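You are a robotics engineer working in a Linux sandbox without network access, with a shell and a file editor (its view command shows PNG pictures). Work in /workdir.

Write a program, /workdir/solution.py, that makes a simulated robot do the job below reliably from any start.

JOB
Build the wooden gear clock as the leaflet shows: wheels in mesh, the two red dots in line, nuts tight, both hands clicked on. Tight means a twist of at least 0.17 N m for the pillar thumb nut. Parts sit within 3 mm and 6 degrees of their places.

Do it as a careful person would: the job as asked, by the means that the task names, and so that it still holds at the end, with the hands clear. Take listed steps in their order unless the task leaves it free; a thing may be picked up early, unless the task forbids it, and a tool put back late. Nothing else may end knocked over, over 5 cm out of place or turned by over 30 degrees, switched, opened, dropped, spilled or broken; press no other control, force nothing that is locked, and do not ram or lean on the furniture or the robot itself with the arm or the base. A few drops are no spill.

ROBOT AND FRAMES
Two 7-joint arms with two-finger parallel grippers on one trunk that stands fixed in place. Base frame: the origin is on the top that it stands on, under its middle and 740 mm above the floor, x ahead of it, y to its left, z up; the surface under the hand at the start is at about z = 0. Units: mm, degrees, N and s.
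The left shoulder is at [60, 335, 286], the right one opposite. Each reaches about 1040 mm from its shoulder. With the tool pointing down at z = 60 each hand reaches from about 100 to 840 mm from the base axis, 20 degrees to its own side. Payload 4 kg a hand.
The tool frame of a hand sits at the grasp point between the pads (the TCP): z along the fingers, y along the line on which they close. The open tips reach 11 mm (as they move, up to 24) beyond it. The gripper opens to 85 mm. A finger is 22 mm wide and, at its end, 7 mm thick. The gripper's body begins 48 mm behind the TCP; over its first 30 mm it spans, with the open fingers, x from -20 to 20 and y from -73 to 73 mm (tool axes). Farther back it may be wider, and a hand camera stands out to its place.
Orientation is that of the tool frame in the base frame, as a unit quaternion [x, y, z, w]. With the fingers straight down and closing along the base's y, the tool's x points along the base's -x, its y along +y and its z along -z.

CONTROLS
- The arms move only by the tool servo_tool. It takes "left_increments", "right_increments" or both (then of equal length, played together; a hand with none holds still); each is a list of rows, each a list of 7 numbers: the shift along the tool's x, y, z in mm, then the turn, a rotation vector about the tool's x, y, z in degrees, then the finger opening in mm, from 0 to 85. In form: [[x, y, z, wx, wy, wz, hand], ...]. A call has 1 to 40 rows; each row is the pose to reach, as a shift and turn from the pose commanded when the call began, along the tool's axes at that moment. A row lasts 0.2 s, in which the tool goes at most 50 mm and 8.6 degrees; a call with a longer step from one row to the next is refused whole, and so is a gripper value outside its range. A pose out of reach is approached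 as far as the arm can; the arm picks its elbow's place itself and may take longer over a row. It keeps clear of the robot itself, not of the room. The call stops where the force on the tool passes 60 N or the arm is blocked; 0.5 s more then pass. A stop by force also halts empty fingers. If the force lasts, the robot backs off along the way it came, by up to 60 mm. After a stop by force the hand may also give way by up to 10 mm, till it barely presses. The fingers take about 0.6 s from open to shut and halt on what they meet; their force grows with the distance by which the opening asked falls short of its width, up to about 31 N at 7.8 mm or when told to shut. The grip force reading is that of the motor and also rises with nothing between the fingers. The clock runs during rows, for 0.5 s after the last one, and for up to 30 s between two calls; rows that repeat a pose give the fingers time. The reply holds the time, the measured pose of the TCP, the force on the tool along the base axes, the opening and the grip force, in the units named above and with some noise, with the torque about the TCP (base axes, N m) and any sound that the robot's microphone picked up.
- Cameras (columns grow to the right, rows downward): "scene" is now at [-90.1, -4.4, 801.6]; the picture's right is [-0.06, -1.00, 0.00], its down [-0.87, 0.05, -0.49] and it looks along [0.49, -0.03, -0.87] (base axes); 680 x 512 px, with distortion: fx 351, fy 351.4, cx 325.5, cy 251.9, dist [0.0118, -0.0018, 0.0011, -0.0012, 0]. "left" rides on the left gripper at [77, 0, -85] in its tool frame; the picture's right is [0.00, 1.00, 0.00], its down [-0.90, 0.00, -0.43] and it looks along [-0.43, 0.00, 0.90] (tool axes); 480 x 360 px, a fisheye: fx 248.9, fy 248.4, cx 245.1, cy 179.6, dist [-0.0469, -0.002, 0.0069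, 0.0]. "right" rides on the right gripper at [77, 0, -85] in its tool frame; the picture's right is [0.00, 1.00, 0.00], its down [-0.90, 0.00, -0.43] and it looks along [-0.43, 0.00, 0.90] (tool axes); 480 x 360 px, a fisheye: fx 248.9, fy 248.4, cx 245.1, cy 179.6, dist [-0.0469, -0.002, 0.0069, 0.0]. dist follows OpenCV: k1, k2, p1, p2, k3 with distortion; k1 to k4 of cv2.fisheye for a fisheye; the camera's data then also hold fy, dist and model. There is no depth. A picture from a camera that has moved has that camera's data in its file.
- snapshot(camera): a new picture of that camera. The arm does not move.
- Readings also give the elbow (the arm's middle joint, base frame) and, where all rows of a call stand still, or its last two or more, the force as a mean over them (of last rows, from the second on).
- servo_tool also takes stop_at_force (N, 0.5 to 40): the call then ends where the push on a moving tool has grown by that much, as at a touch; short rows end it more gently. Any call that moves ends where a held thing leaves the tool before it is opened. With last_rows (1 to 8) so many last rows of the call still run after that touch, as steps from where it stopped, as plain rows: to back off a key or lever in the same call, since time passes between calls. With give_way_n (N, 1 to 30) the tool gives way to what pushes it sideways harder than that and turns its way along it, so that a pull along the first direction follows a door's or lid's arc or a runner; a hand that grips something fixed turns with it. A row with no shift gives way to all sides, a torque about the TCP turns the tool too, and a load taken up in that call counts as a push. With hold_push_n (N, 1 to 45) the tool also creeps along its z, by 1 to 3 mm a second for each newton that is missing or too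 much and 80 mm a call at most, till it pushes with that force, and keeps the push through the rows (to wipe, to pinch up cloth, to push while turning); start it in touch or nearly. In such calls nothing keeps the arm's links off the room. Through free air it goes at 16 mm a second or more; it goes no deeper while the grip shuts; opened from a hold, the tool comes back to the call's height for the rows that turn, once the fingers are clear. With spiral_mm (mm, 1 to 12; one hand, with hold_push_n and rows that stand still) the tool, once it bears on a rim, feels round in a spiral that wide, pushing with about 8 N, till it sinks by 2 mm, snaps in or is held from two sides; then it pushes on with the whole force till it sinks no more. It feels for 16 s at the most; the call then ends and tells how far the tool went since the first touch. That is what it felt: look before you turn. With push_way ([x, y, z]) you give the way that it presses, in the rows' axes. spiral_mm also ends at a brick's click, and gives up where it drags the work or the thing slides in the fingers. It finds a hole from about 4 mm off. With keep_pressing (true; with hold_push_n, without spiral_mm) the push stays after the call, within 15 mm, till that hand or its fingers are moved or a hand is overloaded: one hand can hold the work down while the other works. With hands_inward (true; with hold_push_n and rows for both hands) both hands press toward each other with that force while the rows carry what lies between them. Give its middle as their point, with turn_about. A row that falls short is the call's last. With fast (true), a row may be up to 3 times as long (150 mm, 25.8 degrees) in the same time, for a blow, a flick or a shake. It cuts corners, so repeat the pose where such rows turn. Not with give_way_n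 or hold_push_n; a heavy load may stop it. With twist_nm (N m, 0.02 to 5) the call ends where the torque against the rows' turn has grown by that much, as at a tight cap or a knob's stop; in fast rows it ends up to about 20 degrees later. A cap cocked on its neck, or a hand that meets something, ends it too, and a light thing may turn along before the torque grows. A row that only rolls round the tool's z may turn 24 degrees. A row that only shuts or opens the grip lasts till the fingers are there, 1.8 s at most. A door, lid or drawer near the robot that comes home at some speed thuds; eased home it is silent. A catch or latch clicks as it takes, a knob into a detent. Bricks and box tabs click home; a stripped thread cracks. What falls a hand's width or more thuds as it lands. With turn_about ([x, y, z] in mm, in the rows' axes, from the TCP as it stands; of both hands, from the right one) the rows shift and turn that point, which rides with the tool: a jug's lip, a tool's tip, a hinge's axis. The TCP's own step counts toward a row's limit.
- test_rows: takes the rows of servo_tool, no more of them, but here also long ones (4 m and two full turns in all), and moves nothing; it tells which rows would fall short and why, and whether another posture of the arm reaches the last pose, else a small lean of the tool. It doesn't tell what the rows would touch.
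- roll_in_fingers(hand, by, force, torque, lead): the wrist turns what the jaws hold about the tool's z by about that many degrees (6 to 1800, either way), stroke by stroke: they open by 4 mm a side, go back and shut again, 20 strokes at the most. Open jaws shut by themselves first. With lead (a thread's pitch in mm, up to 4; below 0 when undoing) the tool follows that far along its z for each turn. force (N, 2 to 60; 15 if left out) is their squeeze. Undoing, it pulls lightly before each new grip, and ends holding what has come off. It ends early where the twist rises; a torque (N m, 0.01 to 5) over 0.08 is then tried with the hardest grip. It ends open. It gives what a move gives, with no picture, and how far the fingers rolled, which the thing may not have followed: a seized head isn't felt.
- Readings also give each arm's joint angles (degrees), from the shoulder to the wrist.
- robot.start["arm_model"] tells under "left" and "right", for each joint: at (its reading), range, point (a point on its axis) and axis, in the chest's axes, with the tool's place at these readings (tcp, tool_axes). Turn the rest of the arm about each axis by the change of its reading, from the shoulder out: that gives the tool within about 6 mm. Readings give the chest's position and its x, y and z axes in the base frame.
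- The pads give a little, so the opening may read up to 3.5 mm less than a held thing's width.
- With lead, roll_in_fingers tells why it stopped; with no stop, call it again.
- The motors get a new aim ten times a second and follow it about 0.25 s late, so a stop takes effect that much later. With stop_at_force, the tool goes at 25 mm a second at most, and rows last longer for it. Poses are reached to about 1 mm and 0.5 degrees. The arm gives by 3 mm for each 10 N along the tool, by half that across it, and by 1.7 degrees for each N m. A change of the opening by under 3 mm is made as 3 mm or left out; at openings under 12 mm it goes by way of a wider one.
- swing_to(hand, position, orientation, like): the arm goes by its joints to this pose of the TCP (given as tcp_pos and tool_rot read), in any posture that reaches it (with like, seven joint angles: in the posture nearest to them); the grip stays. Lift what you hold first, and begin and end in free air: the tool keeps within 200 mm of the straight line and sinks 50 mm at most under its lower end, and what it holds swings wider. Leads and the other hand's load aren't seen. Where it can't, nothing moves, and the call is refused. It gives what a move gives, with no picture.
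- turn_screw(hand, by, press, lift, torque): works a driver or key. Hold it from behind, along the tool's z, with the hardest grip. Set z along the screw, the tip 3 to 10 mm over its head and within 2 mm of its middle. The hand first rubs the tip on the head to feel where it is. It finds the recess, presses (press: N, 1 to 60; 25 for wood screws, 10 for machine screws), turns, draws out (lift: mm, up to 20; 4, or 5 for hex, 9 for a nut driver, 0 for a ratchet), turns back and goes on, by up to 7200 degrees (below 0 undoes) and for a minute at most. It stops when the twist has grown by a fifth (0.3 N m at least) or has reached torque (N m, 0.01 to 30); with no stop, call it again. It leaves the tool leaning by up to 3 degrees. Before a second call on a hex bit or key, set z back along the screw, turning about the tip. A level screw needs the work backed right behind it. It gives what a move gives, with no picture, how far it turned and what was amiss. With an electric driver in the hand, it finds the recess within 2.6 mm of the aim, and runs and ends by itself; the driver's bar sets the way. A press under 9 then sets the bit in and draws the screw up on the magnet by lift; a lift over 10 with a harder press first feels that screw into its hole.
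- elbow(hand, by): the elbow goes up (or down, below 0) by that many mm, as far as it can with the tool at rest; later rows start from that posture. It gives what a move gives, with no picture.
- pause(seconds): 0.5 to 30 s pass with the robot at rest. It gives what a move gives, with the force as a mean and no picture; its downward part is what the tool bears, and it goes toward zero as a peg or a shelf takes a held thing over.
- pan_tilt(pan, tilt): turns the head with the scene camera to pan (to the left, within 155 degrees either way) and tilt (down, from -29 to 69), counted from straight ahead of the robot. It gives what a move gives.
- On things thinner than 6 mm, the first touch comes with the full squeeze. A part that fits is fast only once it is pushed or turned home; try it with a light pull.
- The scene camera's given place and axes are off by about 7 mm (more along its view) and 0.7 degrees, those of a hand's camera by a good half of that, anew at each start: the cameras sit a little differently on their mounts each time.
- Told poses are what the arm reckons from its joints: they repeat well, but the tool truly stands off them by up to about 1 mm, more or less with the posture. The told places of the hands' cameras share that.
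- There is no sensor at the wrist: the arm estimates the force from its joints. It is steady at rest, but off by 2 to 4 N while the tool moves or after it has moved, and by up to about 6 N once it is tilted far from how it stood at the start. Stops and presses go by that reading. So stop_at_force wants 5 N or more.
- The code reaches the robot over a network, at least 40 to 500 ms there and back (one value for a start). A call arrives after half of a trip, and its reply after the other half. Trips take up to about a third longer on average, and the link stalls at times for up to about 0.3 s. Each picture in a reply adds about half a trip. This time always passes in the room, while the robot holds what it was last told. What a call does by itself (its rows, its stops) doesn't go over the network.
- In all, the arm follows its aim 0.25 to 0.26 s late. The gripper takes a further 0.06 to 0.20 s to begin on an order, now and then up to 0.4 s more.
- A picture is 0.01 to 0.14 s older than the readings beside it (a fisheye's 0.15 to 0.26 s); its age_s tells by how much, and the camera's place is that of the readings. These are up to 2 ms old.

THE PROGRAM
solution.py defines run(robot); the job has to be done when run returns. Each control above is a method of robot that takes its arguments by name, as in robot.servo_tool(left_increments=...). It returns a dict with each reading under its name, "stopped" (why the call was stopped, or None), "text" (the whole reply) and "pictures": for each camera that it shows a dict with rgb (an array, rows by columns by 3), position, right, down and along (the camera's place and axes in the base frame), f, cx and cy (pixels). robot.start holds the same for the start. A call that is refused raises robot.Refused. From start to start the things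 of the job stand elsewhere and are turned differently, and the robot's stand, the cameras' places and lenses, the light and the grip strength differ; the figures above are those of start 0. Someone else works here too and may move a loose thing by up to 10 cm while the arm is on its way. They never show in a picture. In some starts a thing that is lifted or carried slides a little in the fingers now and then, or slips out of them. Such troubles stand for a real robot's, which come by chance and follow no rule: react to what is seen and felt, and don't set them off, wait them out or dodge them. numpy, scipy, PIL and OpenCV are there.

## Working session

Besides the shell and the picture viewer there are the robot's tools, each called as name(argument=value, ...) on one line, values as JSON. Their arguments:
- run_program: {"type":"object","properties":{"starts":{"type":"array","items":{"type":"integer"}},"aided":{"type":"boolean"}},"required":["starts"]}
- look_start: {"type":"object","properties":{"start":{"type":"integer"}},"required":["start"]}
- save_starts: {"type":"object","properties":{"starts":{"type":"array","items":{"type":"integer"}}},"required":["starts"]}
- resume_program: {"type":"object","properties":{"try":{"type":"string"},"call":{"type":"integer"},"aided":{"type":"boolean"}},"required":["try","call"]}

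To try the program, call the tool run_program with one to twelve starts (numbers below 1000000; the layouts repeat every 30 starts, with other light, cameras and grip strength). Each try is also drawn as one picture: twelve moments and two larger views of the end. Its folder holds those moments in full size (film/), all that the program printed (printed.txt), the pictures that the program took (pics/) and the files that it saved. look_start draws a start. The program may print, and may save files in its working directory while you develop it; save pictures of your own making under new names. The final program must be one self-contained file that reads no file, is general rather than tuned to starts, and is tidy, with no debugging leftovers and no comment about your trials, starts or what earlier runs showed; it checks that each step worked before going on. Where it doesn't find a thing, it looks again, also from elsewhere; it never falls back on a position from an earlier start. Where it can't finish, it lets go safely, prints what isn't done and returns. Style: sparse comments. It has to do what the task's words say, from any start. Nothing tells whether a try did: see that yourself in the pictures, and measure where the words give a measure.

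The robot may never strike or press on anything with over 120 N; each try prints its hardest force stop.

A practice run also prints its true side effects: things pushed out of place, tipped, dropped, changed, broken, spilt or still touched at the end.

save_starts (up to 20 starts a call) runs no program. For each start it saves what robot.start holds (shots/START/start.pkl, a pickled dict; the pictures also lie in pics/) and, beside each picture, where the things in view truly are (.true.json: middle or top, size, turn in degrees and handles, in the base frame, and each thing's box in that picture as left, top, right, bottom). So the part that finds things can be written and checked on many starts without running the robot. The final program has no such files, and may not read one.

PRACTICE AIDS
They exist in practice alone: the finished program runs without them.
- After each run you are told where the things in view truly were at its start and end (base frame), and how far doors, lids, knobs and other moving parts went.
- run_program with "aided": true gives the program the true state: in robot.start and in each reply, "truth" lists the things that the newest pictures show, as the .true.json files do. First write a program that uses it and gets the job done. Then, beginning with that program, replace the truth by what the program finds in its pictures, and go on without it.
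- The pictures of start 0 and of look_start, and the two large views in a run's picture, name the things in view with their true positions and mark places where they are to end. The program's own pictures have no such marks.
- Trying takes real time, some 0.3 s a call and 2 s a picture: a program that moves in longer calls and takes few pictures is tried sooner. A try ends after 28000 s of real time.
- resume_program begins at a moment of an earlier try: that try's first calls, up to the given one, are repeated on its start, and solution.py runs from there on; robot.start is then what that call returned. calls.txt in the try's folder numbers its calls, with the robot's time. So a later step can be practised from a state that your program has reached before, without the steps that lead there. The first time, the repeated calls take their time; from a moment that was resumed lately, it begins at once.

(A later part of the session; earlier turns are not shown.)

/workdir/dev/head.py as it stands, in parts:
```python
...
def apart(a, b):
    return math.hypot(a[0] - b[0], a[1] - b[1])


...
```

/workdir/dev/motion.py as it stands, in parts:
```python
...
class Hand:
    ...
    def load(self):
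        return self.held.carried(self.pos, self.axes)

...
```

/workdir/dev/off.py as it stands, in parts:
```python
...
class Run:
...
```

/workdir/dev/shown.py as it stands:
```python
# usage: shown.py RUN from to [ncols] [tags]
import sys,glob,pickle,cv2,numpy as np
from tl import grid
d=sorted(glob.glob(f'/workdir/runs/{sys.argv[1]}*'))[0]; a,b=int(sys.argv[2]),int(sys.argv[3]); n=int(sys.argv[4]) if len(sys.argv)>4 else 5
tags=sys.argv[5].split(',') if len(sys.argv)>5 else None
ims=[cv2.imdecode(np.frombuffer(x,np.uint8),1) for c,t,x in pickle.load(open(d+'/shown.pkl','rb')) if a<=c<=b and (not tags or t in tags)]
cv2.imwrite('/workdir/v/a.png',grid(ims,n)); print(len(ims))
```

```bash
cd /workdir/runs/020_start35; cut -c1-190 log.txt | grep -v '   plate\|   near' | head -150
```

```text
79 0s == step 0 cannon pinion real 1
89 152s inspected left cannon pinion [391.0 130.4 18.7] 0.00 14.3 0.63 [0.26 0.25 0.63 0.28 0.30 0.19] ERR[1.00 -0.60 0.70] T0 S15.3
90 152s grip left 0.30 [391.0 130.4 66.7] 82.5 0 to seat
97 166s hover [-0.15 0.49 -1.71] 0.58 ERR[0.80 -0.10 -1.00] T0 S15.4
99 171s closed 15.2 [0.09 -0.02 0.03] [0.50 -1.60 0.60]
105 177s in hand [-0.02 0.00 48.0] [-0.00 0.01 -0.00] [-0.00 -0.00 1.62] 0.29 | best -3.00 0.46 0.37 ERR[0.00 -2.00 -1.20] T0 S16.8
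109 183s in hand [-0.02 0.01 48.0] [0.01 0.00 0.01] [-0.00 -0.00 2.50] 0.30 | best -3.00 0.51 0.39 ERR[0.10 -1.90 -1.50] T0 S8.3
111 187s    rise [-0.50 -0.23 31.0] [-1.30 -0.10 2.20] True
112 192s    rise [0.10 -0.13 16.6] [-0.70 -1.30 1.50] False
113 196s    rise [0.52 -0.58 -1.90] [-3.80 -0.50 7.40] False
119 204s seated? [-0.37 0.05 0.25] 0.00 26.3 0.53 ERR[0.70 -0.30 0.70] T0 S15.2
119 204s DONE cannon pinion
119 204s == step 1 arbor pin real 81
127 213s inspected left arbor pin [346.4 143.1 11.6] 0.00 -0.00 0.62 [0.62] ERR[1.40 -0.90 -0.70] T0
128 213s grip left 0.96 [346.4 143.1 48.6] 82.5 0 to seat
135 222s hover [-0.57 0.15 0.02] 0.60 ERR[0.80 -0.80 -0.70] T0
137 227s closed 10.0 [0.30 -0.34 0.23] [1.10 -0.40 0.20]
143 233s in hand [-0.29 0.00 37.2] [-0.01 -0.00 -0.00] [-0.00 0.00 0.00] 0.35 | best -0.50 0.40 0.40 ERR[-0.00 -0.70 -0.70] T0
147 240s in hand [-0.30 -0.00 37.2] [-0.00 -0.01 -0.00] [0.00 -0.00 0.00] 0.32 | best 0.00 0.36 0.36 ERR[-0.00 -0.80 -0.10] T0
149 244s    rise [0.47 0.48 7.20] [0.10 0.60 1.70] True
150 248s    rise [-0.59 -0.07 -1.00] [-0.70 1.50 7.10] False
156 256s seated? [0.05 0.04 -0.45] 0.00 -0.00 0.57 ERR[0.80 -0.70 -0.30] T0
156 256s DONE arbor pin
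156 256s == step 2 minute wheel real 131
160 260s mate 115.8 0.56
168 270s inspected left minute wheel [281.0 242.5 20.0] 0.00 68.2 0.84 [0.84] ERR[1.00 -0.50 0.10] T0 S-2.8
169 270s grip left 12.2 [280.9 242.3 54.7] 60.0 -8 to seat
176 279s hover [0.02 0.52 0.00] 0.86 ERR[1.00 -0.00 0.10] T0 S-2.8
178 284s closed 29.2 [0.09 -0.27 0.59] [0.40 -0.90 0.50]
184 291s in hand [-5.35 0.00 34.9] [0.15 -0.22 -0.04] [0.15 -0.42 -0.06] 0.80 | best 0.00 0.71 0.71 ERR[0.80 0.40 -0.60] T0 S-2.9
188 297s in hand [-5.20 -0.22 34.8] [-0.08 0.04 -0.02] [-0.16 0.14 -0.15] 0.83 | best 0.00 0.73 0.73 ERR[0.40 0.10 -0.10] T1 S-2.8
190 301s    rise [1.13 0.08 25.0] [-0.30 -0.30 -0.60] True
191 306s    rise [-0.02 0.00 -2.09] [-2.50 1.90 6.90] False
197 314s seated? [0.47 -0.18 -0.20] 0.43 5.25 0.80 ERR[1.10 -0.10 0.40] T0 S-2.5
197 314s DONE minute wheel
197 314s == step 3 hour wheel real 189
201 318s mate 122.7 0.51
209 326s    stock hour wheel [404.0 243.6 34.4] 0.64 0.45 ERR[2.00 2.60 -3.60] T0 S-9.8
217 341s inspected left hour wheel [403.0 240.7 20.3] 0.00 79.2 0.74 [0.74] ERR[1.00 -0.30 -0.20] T0 S-9.8
218 341s grip left 0.09 [403.0 240.7 56.0] 67.5 0 to seat
225 350s hover [-0.28 0.00 0.12] 0.74 ERR[0.70 -0.30 -0.10] T0 S-9.8
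227 355s closed 24.8 [-0.33 -0.30 1.10] [-0.60 -0.80 0.40]
233 362s in hand [-0.30 0.00 36.8] [-0.35 -0.11 -0.03] [-0.10 0.01 0.02] 0.65 | best -0.50 0.53 0.53 ERR[0.50 0.10 0.10] T0 S-9.9
237 368s in hand [-0.66 -0.11 36.8] [0.07 -0.20 -0.02] [0.01 -0.02 0.03] 0.65 | best 0.00 0.52 0.52 ERR[0.30 0.40 0.50] T0 S-9.9
239 378s    rise [-0.21 0.45 -0.43] [-0.60 0.00 2.20] True
245 386s seated? [-0.52 0.20 0.39] 0.73 55.9 0.71 ERR[0.40 -1.00 0.40] T0 S-10.0
245 386s DONE hour wheel
245 386s == step 4 ring pillar real 266
255 400s inspected right ring pillar [247.4 -225.0 14.8] 0.00 0.00 0.81 [0.81] ERR[-0.60 0.00 -0.20] T0
256 400s grip right 20.3 [247.3 -225.1 47.1] -285.0 -8 to seat
264 417s hover [-0.01 -0.42 -0.09] 0.81 ERR[-0.60 -0.40 -0.30] T0
266 422s closed 17.5 [-0.54 -0.05 0.33] [0.70 -1.10 1.40]
272 430s in hand [-4.93 0.00 32.2] [-0.02 0.03 -0.01] [0.00 0.00 -0.29] 0.56 | best -0.50 0.58 0.58 ERR[0.40 -0.40 -0.20] T0
276 435s in hand [-4.94 0.03 32.2] [-0.01 -0.02 -0.01] [0.00 -0.00 1.42] 0.48 | best -0.50 0.53 0.53 ERR[0.50 -0.60 -0.20] T0
278 445s    rise [0.34 0.21 -0.62] [0.30 -0.90 4.20] False
284 452s seated? [-0.00 -0.05 -0.53] 0.00 -0.00 0.45 ERR[-0.30 -0.60 -0.50] T0
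284 452s DONE ring pillar
284 452s == step 5 ring pillar real 336
292 462s inspected right ring pillar [264.8 -379.2 11.5] 0.00 -0.00 0.80 [0.80] ERR[-1.20 -0.20 -0.50] T0
293 462s grip right 26.0 [264.7 -379.4 44.6] -307.5 -16 to seat
300 472s hover [-0.25 0.22 0.40] 0.75 ERR[-1.40 -0.00 -0.10] T0
302 477s closed 16.8 [1.04 -0.06 -0.08] [0.80 0.50 1.50]
304 479s    ~  row 22, 23, 24, 25, 26, 27, 28 (row 22: joint 6, 7 at its end (1 is at the shoulder); short by 9.0 mm and 87.0 degrees; another posture of the arm reaches the last pose)
305 479s    ~  row 15, 16, 17, 18, 19, 20, 21 (row 15: joint 6, 7 at its end (1 is at the shoulder); short by 8.0 mm and 88.0 degrees; another posture of the arm reaches the last pose)
310 486s in hand [-8.56 0.00 31.8] [0.00 -0.13 -0.00] [0.00 0.00 2.16] 0.01 | best -3.00 0.61 0.31 ERR[0.90 -1.90 -0.80] T3
310 486s    oops it has slid in the fingers
318 499s set down [0.11 -0.46 -0.33] [0.20 0.40 1.80] True -247.5 -15.8
320 502s TROUBLE ring pillar it has slid in the fingers
330 519s inspected left ring pillar [297.5 20.4 31.0] 0.00 104.5 0.78 [0.78] ERR[0.50 -0.60 -0.00] T0
331 519s grip left 0.59 [297.5 20.4 61.9] 105.0 0 to seat
338 528s hover [-0.01 -0.18 0.32] 0.74 ERR[0.40 -0.80 0.30] T0
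340 532s closed 16.8 [0.15 0.30 0.06] [0.40 -0.60 1.30]
346 539s in hand [0.19 0.00 31.0] [-0.02 -0.00 -0.01] [-0.00 -0.00 0.01] 0.23 | best -1.50 0.62 0.62 ERR[0.90 -2.30 0.00] T0
350 544s in hand [0.18 -0.00 31.0] [-0.01 0.00 -0.01] [0.00 0.00 -0.00] 0.29 | best -1.50 0.63 0.63 ERR[0.50 -2.50 0.40] T0
352 554s    rise [0.38 -0.33 -0.17] [0.40 1.90 5.40] False
358 561s seated? [0.33 0.06 1.86] 0.00 -0.00 0.51 ERR[0.80 -2.60 2.40] T0
358 561s DONE ring pillar
358 561s == step 6 ring pillar real 458
368 576s inspected right ring pillar [217.9 -391.4 11.2] 0.00 -0.00 0.73 [0.73] ERR[-1.10 -0.40 -0.80] T0
369 576s grip right 48.9 [218.0 -391.4 44.6] -172.5 24 to seat
376 585s hover [1.08 0.14 0.79] 0.84 ERR[-0.00 -0.30 -0.00] T0
378 590s closed 18.0 [0.36 0.05 0.36] [0.40 -0.50 2.10]
384 597s in hand [13.2 0.00 31.0] [-0.04 0.20 -0.03] [-0.00 -0.00 1.97] 0.66 | best -0.50 0.66 0.66 ERR[-0.30 -0.40 0.20] T0
388 602s in hand [13.1 0.20 31.0] [-0.02 0.02 -0.01] [-0.00 -0.00 0.16] 0.64 | best 0.00 0.62 0.62 ERR[0.40 0.20 -0.10] T1
390 612s    rise [0.48 0.19 -0.11] [0.90 -0.80 2.10] True
396 619s seated? [0.01 -0.16 -1.20] 0.00 -0.00 0.39 ERR[-0.40 -0.80 -1.10] T0
396 619s DONE ring pillar
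396 619s == step 7 chapter ring real 515
404 628s inspected right chapter ring [402.4 -325.2 20.0] 0.00 0.04 0.99 [0.99] ERR[-0.60 -0.20 -0.00] T0 S0.0
405 628s grip right 0.91 [448.7 -405.1 39.6] -150.0 0 to seat
412 639s hover [0.19 -0.05 0.16] 0.97 ERR[-0.40 -0.30 0.10] T0 S0.1
414 644s closed 26.0 [0.05 -0.10 0.15] [0.50 -1.10 2.60]
417 646s    ~ uld fall short: row 14, 15, 16, 17 (row 14: joint 1 at its end (1 is at the shoulder); short by 11.0 mm and 2.0 degrees; another posture of the arm reaches the last pose)
417 646s    oops it cannot be seated as it lies in the fingers
421 657s TROUBLE chapter ring it cannot be seated as it lies in the fingers
429 664s inspected right chapter ring [403.2 -325.6 20.0] 0.00 0.17 0.99 [0.99] ERR[-0.80 0.40 -0.00] T0 S0.2
430 664s grip right 1.80 [314.0 -301.9 39.6] -104.8 0 to seat
437 676s hover [-0.09 0.20 0.12] 0.97 ERR[-0.90 0.60 0.10] T0 S0.2
439 681s closed 26.0 [-0.57 0.24 0.38] [0.80 -1.60 3.30]
445 690s in hand [-0.18 92.3 19.9] [0.87 -0.47 -0.06] [-0.34 -0.11 0.06] 0.82 | best 1.00 0.80 0.80 ERR[-1.10 0.40 -0.60] T0 S0.2
449 695s in hand [0.69 91.9 19.8] [0.14 0.17 0.03] [0.22 0.18 -0.37] 0.87 | best 0.00 0.84 0.84 ERR[-0.60 -0.30 0.20] T0 S-0.3
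451 701s    rise [0.48 -0.05 -1.18] [0.30 -2.40 5.50] False
457 708s seated? [0.42 -0.06 -0.70] 0.28 -0.63 0.92 ERR[-0.50 -0.70 -0.60] T0 S0.1
457 708s DONE chapter ring
457 708s == step 8 thumb nut real 606
465 718s inspected right thumb nut [247.4 -345.1 16.2] 0.00 -0.01 0.80 [0.80] ERR[-0.60 -0.10 0.70] T0
466 718s grip right 23.6 [247.2 -344.9 44.1] -45.0 -16 to seat
473 727s hover [0.05 0.17 -0.34] 0.78 ERR[-0.60 0.10 0.40] T0
475 732s closed 22.0 [0.03 0.07 0.62] [-0.20 -0.80 1.40]
481 739s in hand [-8.08 0.00 27.4] [-0.02 -0.03 -0.01] [0.00 0.00 1.15] 0.66 | best 0.00 0.69 0.69 ERR[-0.40 0.40 0.70] T0
485 745s in hand [-8.09 -0.03 27.4] [-0.00 -0.03 0.00] [0.00 0.00 0.23] 0.63 | best 0.50 0.66 0.66 ERR[-0.40 0.30 0.90] T0
487 749s    rise [0.58 -0.38 0.89] [-1.00 -0.60 2.30] True
490 752s    ~ t hand would fall short: row 1, 2, 3 (row 1: joint 1 at its end (1 is at the shoulder); short by 3.0 mm and 3.0 degrees; another posture of the arm reaches the last pose)
491 752s    ~ t hand would fall short: row 2, 3, 4 (row 2: joint 1 at its end (1 is at the shoulder); short by 5.0 mm and 9.0 degrees; another posture of the arm reaches the last pose)
492 752s    ~ t hand would fall short: row 2, 3, 4 (row 2: joint 1 at its end (1 is at the shoulder); short by 5.0 mm and 9.0 degrees; another posture of the arm reaches the last pose)
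493 752s    ~ and would fall short: row 2, 3, 4, 5 (row 2: joint 1 at its end (1 is at the shoulder); short by 3.0 mm and 5.0 degrees; another posture of the arm reaches the last pose)
494 752s    ~ and would fall short: row 2, 3, 4, 5 (row 2: joint 1 at its end (1 is at the shoulder); short by 4.0 mm and 6.0 degrees; another posture of the arm reaches the last pose)
495 752s    ~  would fall short: row 3, 4, 5, 6, 7 (row 3: joint 1 at its end (1 is at the shoulder); short by 4.0 mm and 6.0 degrees; another posture of the arm reaches the last pose)
496 752s    ~  would fall short: row 3, 4, 5, 6, 7 (row 3: joint 1 at its end (1 is at the shoulder); short by 5.0 mm and 9.0 degrees; another posture of the arm reaches the last pose)
500 759s seated? [0.14 -0.20 2.51] 0.00 0.00 0.71 ERR[-0.80 0.50 2.60] T0
504 766s TROUBLE thumb nut the right arm did not get to [340. -40. 132.]
505 766s    ~ ght hand would fall short: row 1, 2 (row 1: joint 1 at its end (1 is at the shoulder); short by 40.0 mm and 3.0 degrees; another posture of the arm reaches the last pose)
506 766s    ~  hand would fall short: row 1, 2, 3 (row 1: joint 1 at its end (1 is at the shoulder); short by 21.0 mm and 7.0 degrees; another posture of the arm reaches the last pose)
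507 766s    ~  hand would fall short: row 1, 2, 3 (row 1: joint 1 at its end (1 is at the shoulder); short by 21.0 mm and 7.0 degrees; another posture of the arm reaches the last pose)
508 766s    ~ would fall short: row 1, 2, 3, 4, 5 (row 1: joint 1 at its end (1 is at the shoulder); short by 10.0 mm and 7.0 degrees; another posture of the arm reaches the last pose)
509 766s    ~ would fall short: row 1, 2, 3, 4, 5 (row 1: joint 1 at its end (1 is at the shoulder); short by 10.0 mm and 7.0 degrees; another posture of the arm reaches the last pose)
510 766s    ~  fall short: row 1, 2, 3, 4, 5, 6, 7 (row 1: joint 1 at its end (1 is at the shoulder); short by 6.0 mm and 6.0 degrees; another posture of the arm reaches the last pose)
511 766s    ~  fall short: row 1, 2, 3, 4, 5, 6, 7 (row 1: joint 1 at its end (1 is at the shoulder); short by 5.0 mm and 4.0 degrees; another posture of the arm reaches the last pose)
515 773s seated? [0.91 -0.68 1.41] 0.00 0.00 0.69 ERR[-0.10 0.00 1.50] T0
519 779s TROUBLE thumb nut the right arm did not get to [340. -40. 132.]
520 779s    ~ ght hand would fall short: row 1, 2 (row 1: joint 1 at its end (1 is at the shoulder); short by 38.0 mm and 5.0 degrees; another posture of the arm reaches the last pose)
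521 779s    ~  hand would fall short: row 1, 2, 3 (row 1: joint 1 at its end (1 is at the shoulder); short by 18.0 mm and 7.0 degrees; another posture of the arm reaches the last pose)
522 779s    ~  hand would fall short: row 1, 2, 3 (row 1: joint 1 at its end (1 is at the shoulder); short by 18.0 mm and 7.0 degrees; another posture of the arm reaches the last pose)
523 779s    ~  would fall short: row 1, 2, 3, 4, 5 (row 1: joint 1 at its end (1 is at the shoulder); short by 8.0 mm and 7.0 degrees; another posture of the arm reaches the last pose)
524 779s    ~  would fall short: row 1, 2, 3, 4, 5 (row 1: joint 1 at its end (1 is at the shoulder); short by 9.0 mm and 7.0 degrees; another posture of the arm reaches the last pose)
525 779s    ~  fall short: row 1, 2, 3, 4, 5, 6, 7 (row 1: joint 1 at its end (1 is at the shoulder); short by 6.0 mm and 6.0 degrees; another posture of the arm reaches the last pose)
526 779s    ~  fall short: row 1, 2, 3, 4, 5, 6, 7 (row 1: joint 1 at its end (1 is at the shoulder); short by 5.0 mm and 5.0 degrees; another posture of the arm reaches the last pose)
527 779s    ~ ght hand would fall short: row 1, 2 (row 1: joint 1 at its end (1 is at the shoulder); short by 21.0 mm and 3.0 degrees; another posture of the arm reaches the last pose)
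528 779s    ~  hand would fall short: row 1, 2, 3 (row 1: joint 1 at its end (1 is at the shoulder); short by 25.0 mm and 8.0 degrees; another posture of the arm reaches the last pose)
529 779s    ~ short: row 1, 2, 3, 4, 5, 6, 7, 8, 9 (row 1: joint 1 at its end (1 is at the shoulder); short by 3.0 mm and 5.0 degrees; another posture of the arm reaches the last pose)
530 779s    ~ short: row 1, 2, 3, 4, 5, 6, 7, 8, 9 (row 1: joint 1 at its end (1 is at the shoulder); short by 4.0 mm and 4.0 degrees; another posture of the arm reaches the last pose)
531 779s    ~  hand would fall short: row 1, 2, 3 (row 1: joint 1 at its end (1 is at the shoulder); short by 13.0 mm and 6.0 degrees; another posture of the arm reaches the last pose)
535 788s seated? [0.92 -0.60 1.49] 0.00 0.00 0.67 ERR[-0.00 -0.00 1.60] T0
539 794s TROUBLE thumb nut the right arm did not get to [340. -40. 132.]
540 794s    ~ ght hand would fall short: row 1, 2 (row 1: joint 1 at its end (1 is at the shoulder); short by 40.0 mm and 4.0 degrees; another posture of the arm reaches the last pose)
541 794s    ~  hand would fall short: row 1, 2, 3 (row 1: joint 1 at its end (1 is at the shoulder); short by 22.0 mm and 8.0 degrees; another posture of the arm reaches the last pose)
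542 794s    ~  hand would fall short: row 1, 2, 3 (row 1: joint 1 at its end (1 is at the shoulder); short by 22.0 mm and 8.0 degrees; another posture of the arm reaches the last pose)
543 794s    ~ would fall short: row 1, 2, 3, 4, 5 (row 1: joint 1 at its end (1 is at the shoulder); short by 10.0 mm and 7.0 degrees; another posture of the arm reaches the last pose)
544 794s    ~ would fall short: row 1, 2, 3, 4, 5 (row 1: joint 1 at its end (1 is at the shoulder); short by 11.0 mm and 7.0 degrees; another posture of the arm reaches the last pose)
545 794s    ~  fall short: row 1, 2, 3, 4, 5, 6, 7 (row 1: joint 1 at its end (1 is at the shoulder); short by 6.0 mm and 7.0 degrees; another posture of the arm reaches the last pose)
```

```bash
cd /workdir/runs/020_start35; python3 - <<'EOF'
import pickle, numpy as np
s=pickle.load(open('/workdir/shots/5/start.pkl','rb'))
for side in('left','right'):
    m=s['arm_model'][side]; print(side,{k:(np.round(v,2).tolist()) for k,v in m.items()})
EOF
sed -n '250,262p;300,308p' calls.txt | cut -c1-220; grep -n '^34[0-9] \|^35[0-9] ' log.txt | cut -c1-160; tail -5 log.txt | cut -c1-200
```

```text
250 396.0 s pause
251 396.4 s snapshot
252 397.1 s test_rows
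253 398.8 s servo_tool
254 400.3 s pause
255 400.7 s snapshot
256 401.7 s test_rows
257 402.1 s test_rows
258 407.1 s servo_tool
259 412.0 s servo_tool
260 413.5 s pause
261 413.9 s snapshot
262 415.8 s servo_tool
300 472.1 s snapshot
301 475.1 s servo_tool
302 476.7 s servo_tool
303 478.6 s servo_tool
304 479.0 s test_rows
305 479.5 s test_rows
306 479.9 s test_rows
307 480.4 s test_rows
308 484.3 s servo_tool
95:340 532s closed 16.8 [0.15 0.30 0.06] [0.40 -0.60 1.30]
96:346 539s in hand [0.19 0.00 31.0] [-0.02 -0.00 -0.01] [-0.00 -0.00 0.01] 0.23 | best -1.50 0.62 0.62 ERR[0.90 -2.30 0.00] T0
97:346 539s    plate [1.13 -0.17 0.00] -0.10 0.66 ERR[0.60 -0.10 0.50] T0 S0.4
98:346 539s    near [0.04 -0.18 0.00] 0.41
99:350 544s in hand [0.18 -0.00 31.0] [-0.01 0.00 -0.01] [0.00 0.00 -0.00] 0.29 | best -1.50 0.63 0.63 ERR[0.50 -2.50 0.40] T0
100:350 544s    plate [-0.02 -0.02 0.00] 0.24 0.70 ERR[0.60 -0.30 0.50] T0 S0.6
101:352 554s    rise [0.38 -0.33 -0.17] [0.40 1.90 5.40] False
102:358 561s    plate [-0.02 -0.04 0.00] 0.18 0.69 ERR[0.60 -0.30 0.50] T0 S0.5
103:358 561s seated? [0.33 0.06 1.86] 0.00 -0.00 0.51 ERR[0.80 -2.60 2.40] T0
104:358 561s DONE ring pillar
105:358 561s == step 6 ring pillar real 458
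590 824s    ~ short: row 1, 2, 3, 4, 5, 6, 7, 8, 9 (row 1: joint 1 at its end (1 is at the shoulder); short by 6.0 mm and 7.0 degrees; another posture of the arm reaches the last pose)
591 824s    ~  hand would fall short: row 1, 2, 3 (row 1: joint 1 at its end (1 is at the shoulder); short by 16.0 mm and 7.0 degrees; another posture of the arm reaches the last pose)
595 833s    plate [0.19 0.02 0.00] -0.01 0.74 ERR[0.40 -0.50 0.10] T0 S0.8
595 833s seated? [0.90 -0.61 1.66] 0.00 0.00 0.69 ERR[-0.10 0.00 1.70] T0
599 838s TROUBLE thumb nut the right arm did not get to [340. -40. 132.]Traceback (most recent call last):
  File "<stdin>", line 4, in <module>
    return _wrapfunc(a, 'round', decimals=decimals, out=out)
    return _wrapit(obj, method, *args, **kwds)
    result = getattr(arr, method)(*args, **kwds)
numpy._core._exceptions._UFuncOutputCastingError: Cannot cast ufunc 'multiply' output from dtype('float64') to dtype('bool') with casting rule 'same_kind'
```

```bash
cd /workdir/dev; python3 shown.py 020_start35 100 490 6 held
```

```text
19
```

View /workdir/v/a.png

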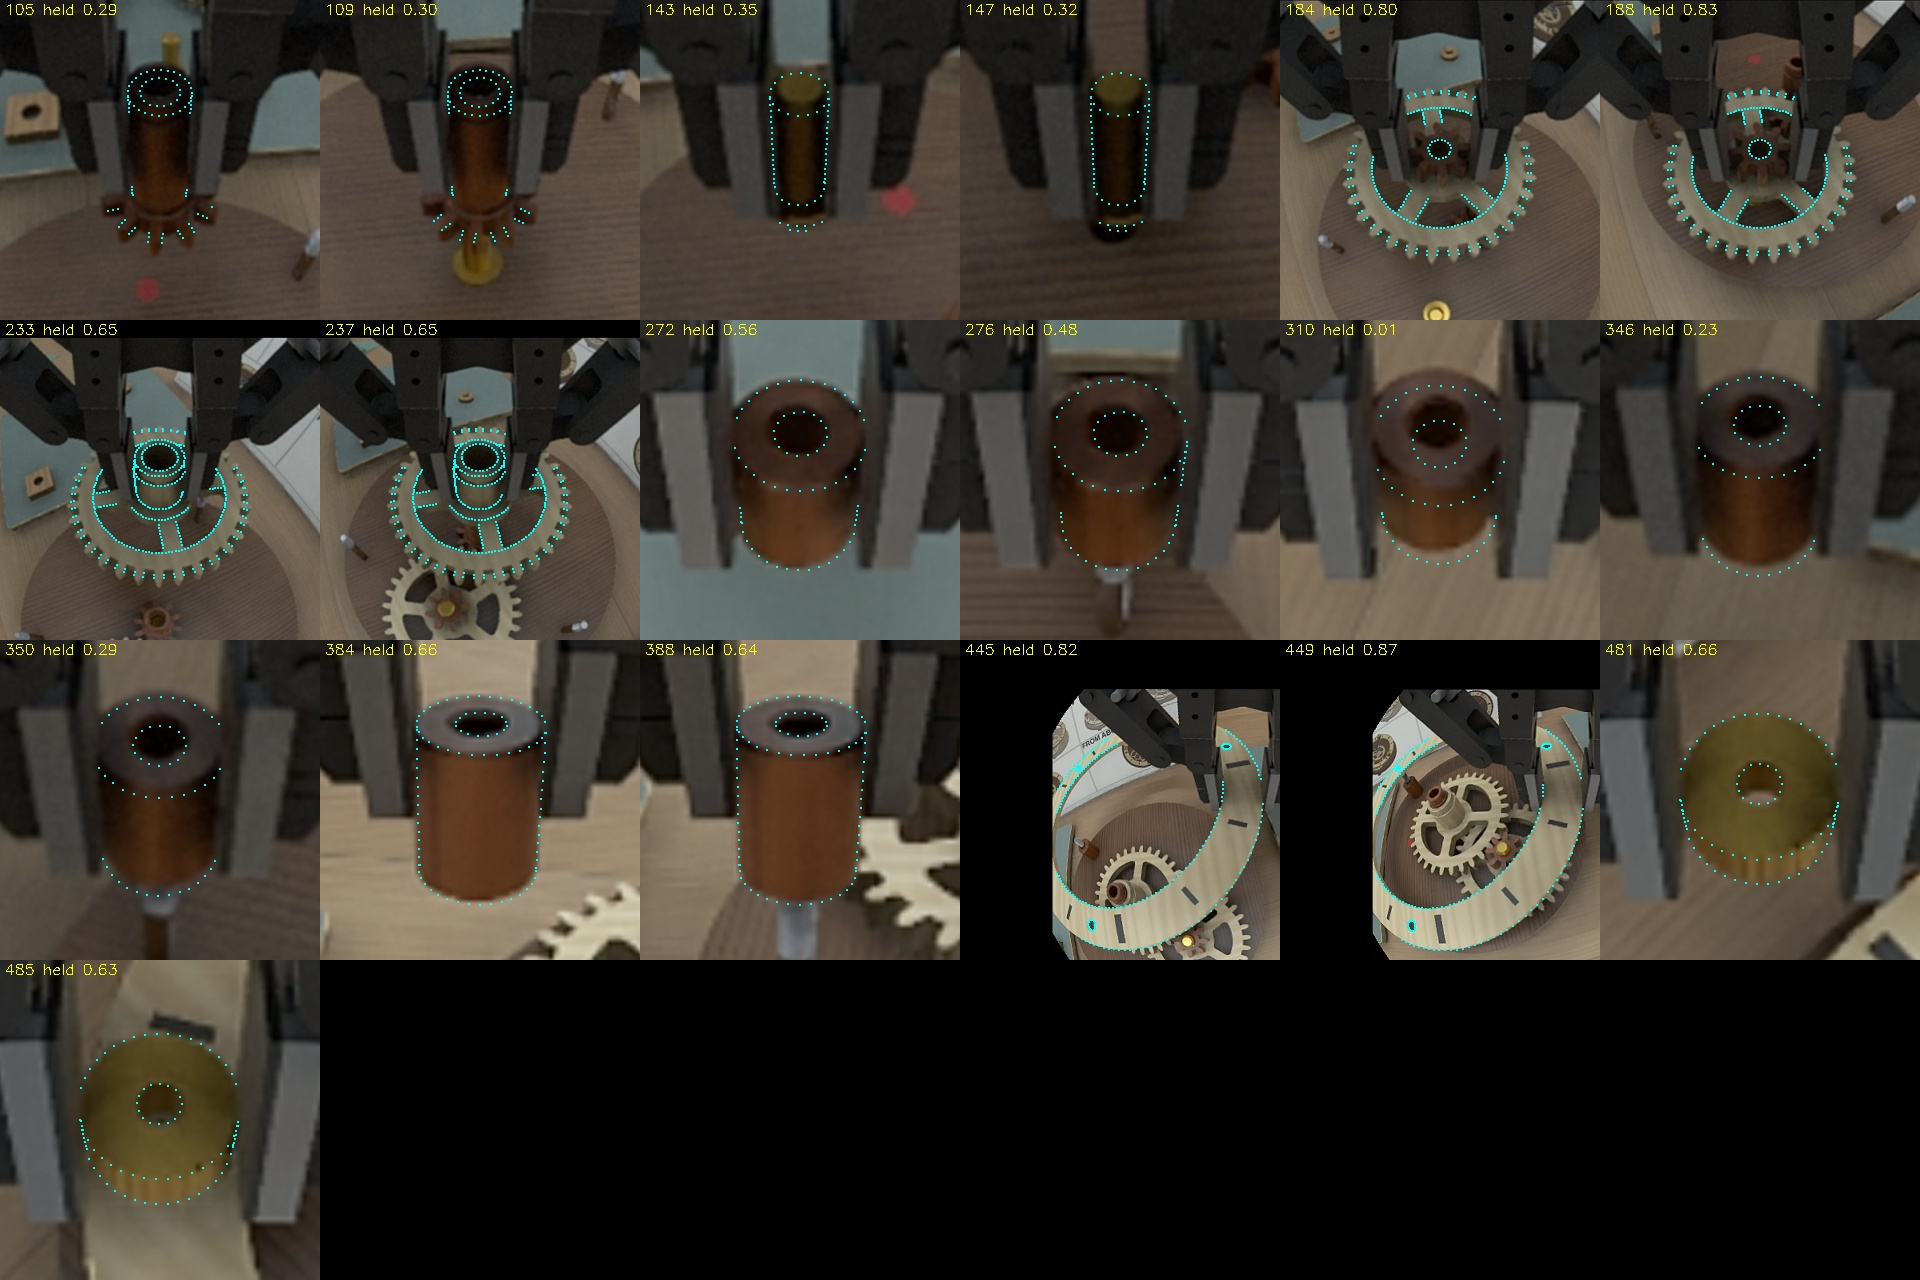

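```bash
cd /workdir/dev; python3 - <<'EOF'
from off import *
R=Run('020_start35')
for k in sorted(R.meta):
    if 288<=k<=400:
        m=R.meta[k]; T=m['truth']
        print(k,m['side'],m['tool'][0].round(1),[(t['name'][-6:],t['centre'],t['yaw'],t['tilt']) for t in T if 'plate' in t['name'] or t['name']=='ring pillar' and apart(t['centre'],m['tool'][0])<110])
s=pickle.load(open('/workdir/shots/5/start.pkl','rb'))
print(s['arm_model']['right'])
EOF
```

```text
288 right [ 284.8 -295.1  121.4] [(' plate', [318.0, -58.0, 35.0], -1.0, 0), ('pillar', [266.0, -379.0, 24.0], -75.0, 0)]
292 right [ 265.9 -395.5  121.9] [(' plate', [318.0, -58.0, 35.0], -1.0, 0), ('pillar', [219.0, -391.0, 24.0], 166.0, 0), ('pillar', [266.0, -379.0, 24.0], -75.0, 0)]
297 right [ 315.3 -314.   121.9] [(' plate', [318.0, -58.0, 35.0], -1.0, 0), ('pillar', [266.0, -379.0, 24.0], -75.0, 0)]
300 right [ 265.4 -379.7   79.2] [(' plate', [318.0, -58.0, 35.0], -1.0, 0), ('pillar', [219.0, -391.0, 24.0], 166.0, 0), ('pillar', [266.0, -379.0, 24.0], -75.0, 0)]
310 right [196.7  42.4 133.2] [(' plate', [318.0, -58.0, 35.0], -1.0, 0), ('pillar', [196.0, 44.0, 113.0], -25.0, 3)]
315 right [266.4  94.8 132.9] [(' plate', [318.0, -58.0, 35.0], -1.0, 0), ('pillar', [266.0, 97.0, 113.0], -24.0, 3)]
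326 left [296.5 106.5 136.3] [(' plate', [318.0, -58.0, 35.0], -1.0, 0), ('pillar', [297.0, 21.0, 43.0], -23.0, 0)]
330 left [298.4  13.3 122.2] [(' plate', [318.0, -58.0, 35.0], -1.0, 0), ('pillar', [384.0, 7.0, 43.0], -80.0, 0), ('pillar', [297.0, 21.0, 43.0], -23.0, 0)]
335 left [280.9  83.2 122.4] [(' plate', [318.0, -58.0, 35.0], -1.0, 0), ('pillar', [297.0, 21.0, 43.0], -23.0, 0)]
338 left [297.9  20.8  97.8] [(' plate', [318.0, -58.0, 35.0], -1.0, 0), ('pillar', [384.0, 7.0, 43.0], -80.0, 0), ('pillar', [297.0, 21.0, 43.0], -23.0, 0)]
346 left [211.9  29.9 131. ] [(' plate', [318.0, -58.0, 35.0], -1.0, 0), ('pillar', [211.0, 32.0, 112.0], -32.0, 0)]
350 left [229.5 -33.3 105.4] [(' plate', [318.0, -58.0, 35.0], -1.0, 0), ('pillar', [229.0, -31.0, 86.0], -32.0, 0)]
358 left [234.  -49.7 119.9] [(' plate', [318.0, -58.0, 35.0], -1.0, 0), ('pillar', [229.0, -31.0, 43.0], -32.0, 0)]
364 right [ 220.3 -476.9  122.2] [(' plate', [318.0, -58.0, 35.0], -1.0, 0), ('pillar', [219.0, -391.0, 24.0], 166.0, 0)]
368 right [ 245.1 -365.7  122.1] [(' plate', [318.0, -58.0, 35.0], -1.0, 0), ('pillar', [219.0, -391.0, 24.0], 166.0, 0)]
373 right [ 188.6 -395.4  121.9] [(' plate', [318.0, -58.0, 35.0], -1.0, 0), ('pillar', [219.0, -391.0, 24.0], 166.0, 0)]
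376 right [ 219.2 -391.1   79.4] [(' plate', [318.0, -58.0, 35.0], -1.0, 0), ('pillar', [219.0, -391.0, 24.0], 166.0, 0)]
384 right [ 311.2 -151.2  132.9] [(' plate', [318.0, -58.0, 35.0], -1.0, 0), ('pillar', [311.0, -151.0, 111.0], 166.0, 0)]
388 right [ 340.9 -148.1  107.5] [(' plate', [318.0, -58.0, 35.0], -1.0, 0), ('pillar', [340.0, -148.0, 86.0], 166.0, 1)]
396 right [ 357.6 -145.3  122.1] [(' plate', [318.0, -58.0, 35.0], -1.0, 0), ('pillar', [341.0, -147.0, 43.0], 166.0, 0)]
400 right [ 343.6 -332.1  197.3] [(' plate', [318.0, -58.0, 35.0], -1.0, 0)]
{'at': [-79.25, 5.49, -16.91, 98.91, 1.63, 75.85, -117.97], 'range': [[-175.0, 175.0], [-126.0, 126.0], [-175.0, 175.0], [2.0, 145.0], [-175.0, 175.0], [-117.0, 117.0], [-175.0, 175.0]], 'point': [[60.0, -330.0, -128.3], [54.7, -331.0, 0.0], [52.2, -352.0, 209.5], [61.6, -368.8, 419.0], [162.1, -544.3, 368.2], [210.4, -634.9, 342.3], [210.6, -634.8, 174.9]], 'axis': [[0.0, 0.0, 1.0], [0.9825, 0.1865, 0.0], [-0.0179, 0.094, -0.9954], [0.886, 0.4628, 0.0278], [-0.455, 0.8563, 0.2446], [0.8831, 0.4692, 0.0003], [-0.0002, -0.0003, 1.0]], 'slides': [False, False, False, False, False, False, False], 'tcp': [210.7, -634.8, 32.8], 'tool_axes': [[-1.0, -0.0002, -0.0002], [-0.0002, 1.0, 0.0003], [0.0002, 0.0003, -1.0]]}
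```

```bash
cd /workdir/dev; grep '   plate\|   near' ../runs/020_start35/log.txt | head -48 | cut -c1-110; python3 shown.py 020_start35 100 490 5 seat
```

```text
105 177s    plate [1.97 -0.61 0.00] 0.16 0.82 ERR[1.90 -1.00 0.50] T0 S-0.1
105 177s    near [-0.27 0.12 0.00] 0.64
109 183s    plate [-0.24 -0.03 0.00] -0.06 0.78 ERR[1.40 -0.90 0.50] T0 S-0.2
119 204s    plate [1.45 0.57 0.00] 0.09 0.76 ERR[1.10 -0.30 0.50] T0 S-0.1
143 233s    plate [0.23 0.03 0.00] -0.04 0.75 ERR[1.30 -0.30 0.50] T0 S-0.1
143 233s    near [-0.33 0.10 0.00] 0.62
147 240s    plate [-0.67 0.06 0.00] -0.02 0.73 ERR[0.30 -0.20 0.50] T0 S-0.1
156 256s    plate [-0.01 0.07 0.00] -0.04 0.67 ERR[1.00 -0.20 0.50] T0 S-0.1
160 260s    plate [0.61 -0.11 0.00] 0.05 0.75 ERR[1.60 -0.30 0.50] T0 S-0.1
184 291s    plate [0.05 0.16 0.00] -0.02 0.79 ERR[1.60 -0.10 0.50] T0 S-0.1
184 291s    near [0.01 0.07 0.00] 0.68
188 297s    plate [-0.54 0.43 0.00] -0.00 0.70 ERR[1.10 0.40 0.50] T0 S-0.1
197 314s    plate [0.05 -0.02 0.00] 0.34 0.69 ERR[0.70 -0.10 0.50] T0 S0.2
201 318s    plate [0.58 -0.15 0.00] 0.08 0.70 ERR[1.30 -0.20 0.50] T0 S0.3
233 362s    plate [0.15 -0.08 0.00] -0.14 0.72 ERR[1.40 -0.30 0.50] T0 S0.2
233 362s    near [-1.03 0.50 0.00] 0.51
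237 368s    plate [0.85 -0.63 0.00] -0.01 0.77 ERR[1.20 -0.40 0.50] T0 S0.2
245 386s    plate [0.66 -0.58 0.00] 0.16 0.72 ERR[1.00 -0.40 0.50] T0 S0.4
272 430s    plate [-1.39 0.48 0.00] -0.12 0.70 ERR[-0.40 0.10 0.10] T0 S0.2
272 430s    near [0.06 -0.05 0.00] 0.40
276 435s    plate [-0.35 -0.05 0.00] 0.10 0.70 ERR[-0.60 0.00 0.10] T0 S0.3
284 452s    plate [-0.17 -0.31 0.00] 0.11 0.70 ERR[-0.50 -0.20 0.10] T0 S0.3
315 490s    plate [-0.05 0.32 0.00] 0.12 0.75 ERR[-0.50 0.10 0.10] T0 S0.5
346 539s    plate [1.13 -0.17 0.00] -0.10 0.66 ERR[0.60 -0.10 0.50] T0 S0.4
346 539s    near [0.04 -0.18 0.00] 0.41
350 544s    plate [-0.02 -0.02 0.00] 0.24 0.70 ERR[0.60 -0.30 0.50] T0 S0.6
358 561s    plate [-0.02 -0.04 0.00] 0.18 0.69 ERR[0.60 -0.30 0.50] T0 S0.5
384 597s    plate [-0.67 0.54 0.00] -0.64 0.69 ERR[-0.00 0.20 0.10] T0 S-0.1
384 597s    near [-0.08 -0.05 0.00] 0.52
388 602s    plate [-0.02 0.14 0.00] 0.01 0.68 ERR[-0.10 0.30 0.10] T0 S-0.1
396 619s    plate [-0.34 -0.22 0.00] 0.50 0.73 ERR[-0.50 -0.00 0.10] T0 S0.4
445 690s    plate [-0.45 0.59 0.00] 0.09 0.70 ERR[-0.90 0.60 0.10] T0 S0.5
449 695s    plate [0.07 0.27 0.00] -0.12 0.68 ERR[-0.80 0.80 0.10] T0 S0.4
457 708s    plate [-0.05 -0.50 0.00] 0.36 0.58 ERR[-0.90 0.30 0.10] T0 S0.7
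481 739s    plate [0.71 0.10 0.00] -0.19 0.81 ERR[-0.20 0.40 0.10] T0 S0.5
481 739s    near [0.34 0.15 0.00] 0.36
485 745s    plate [-0.35 -0.09 0.00] 0.19 0.80 ERR[-0.20 0.50 0.10] T0 S0.7
500 759s    plate [0.03 0.07 0.00] 0.11 0.82 ERR[0.20 -0.30 0.10] T0 S0.6
515 773s    plate [0.06 -0.08 0.00] 0.10 0.74 ERR[0.30 -0.40 0.10] T0 S0.7
535 788s    plate [0.13 -0.17 0.00] 0.04 0.73 ERR[0.40 -0.60 0.10] T0 S0.8
555 802s    plate [-0.11 0.18 0.00] 0.06 0.74 ERR[0.30 -0.40 0.10] T0 S0.8
575 818s    plate [-0.12 -0.11 0.00] -0.05 0.73 ERR[0.20 -0.50 0.10] T0 S0.8
595 833s    plate [0.19 0.02 0.00] -0.01 0.74 ERR[0.40 -0.50 0.10] T0 S0.8
8
```

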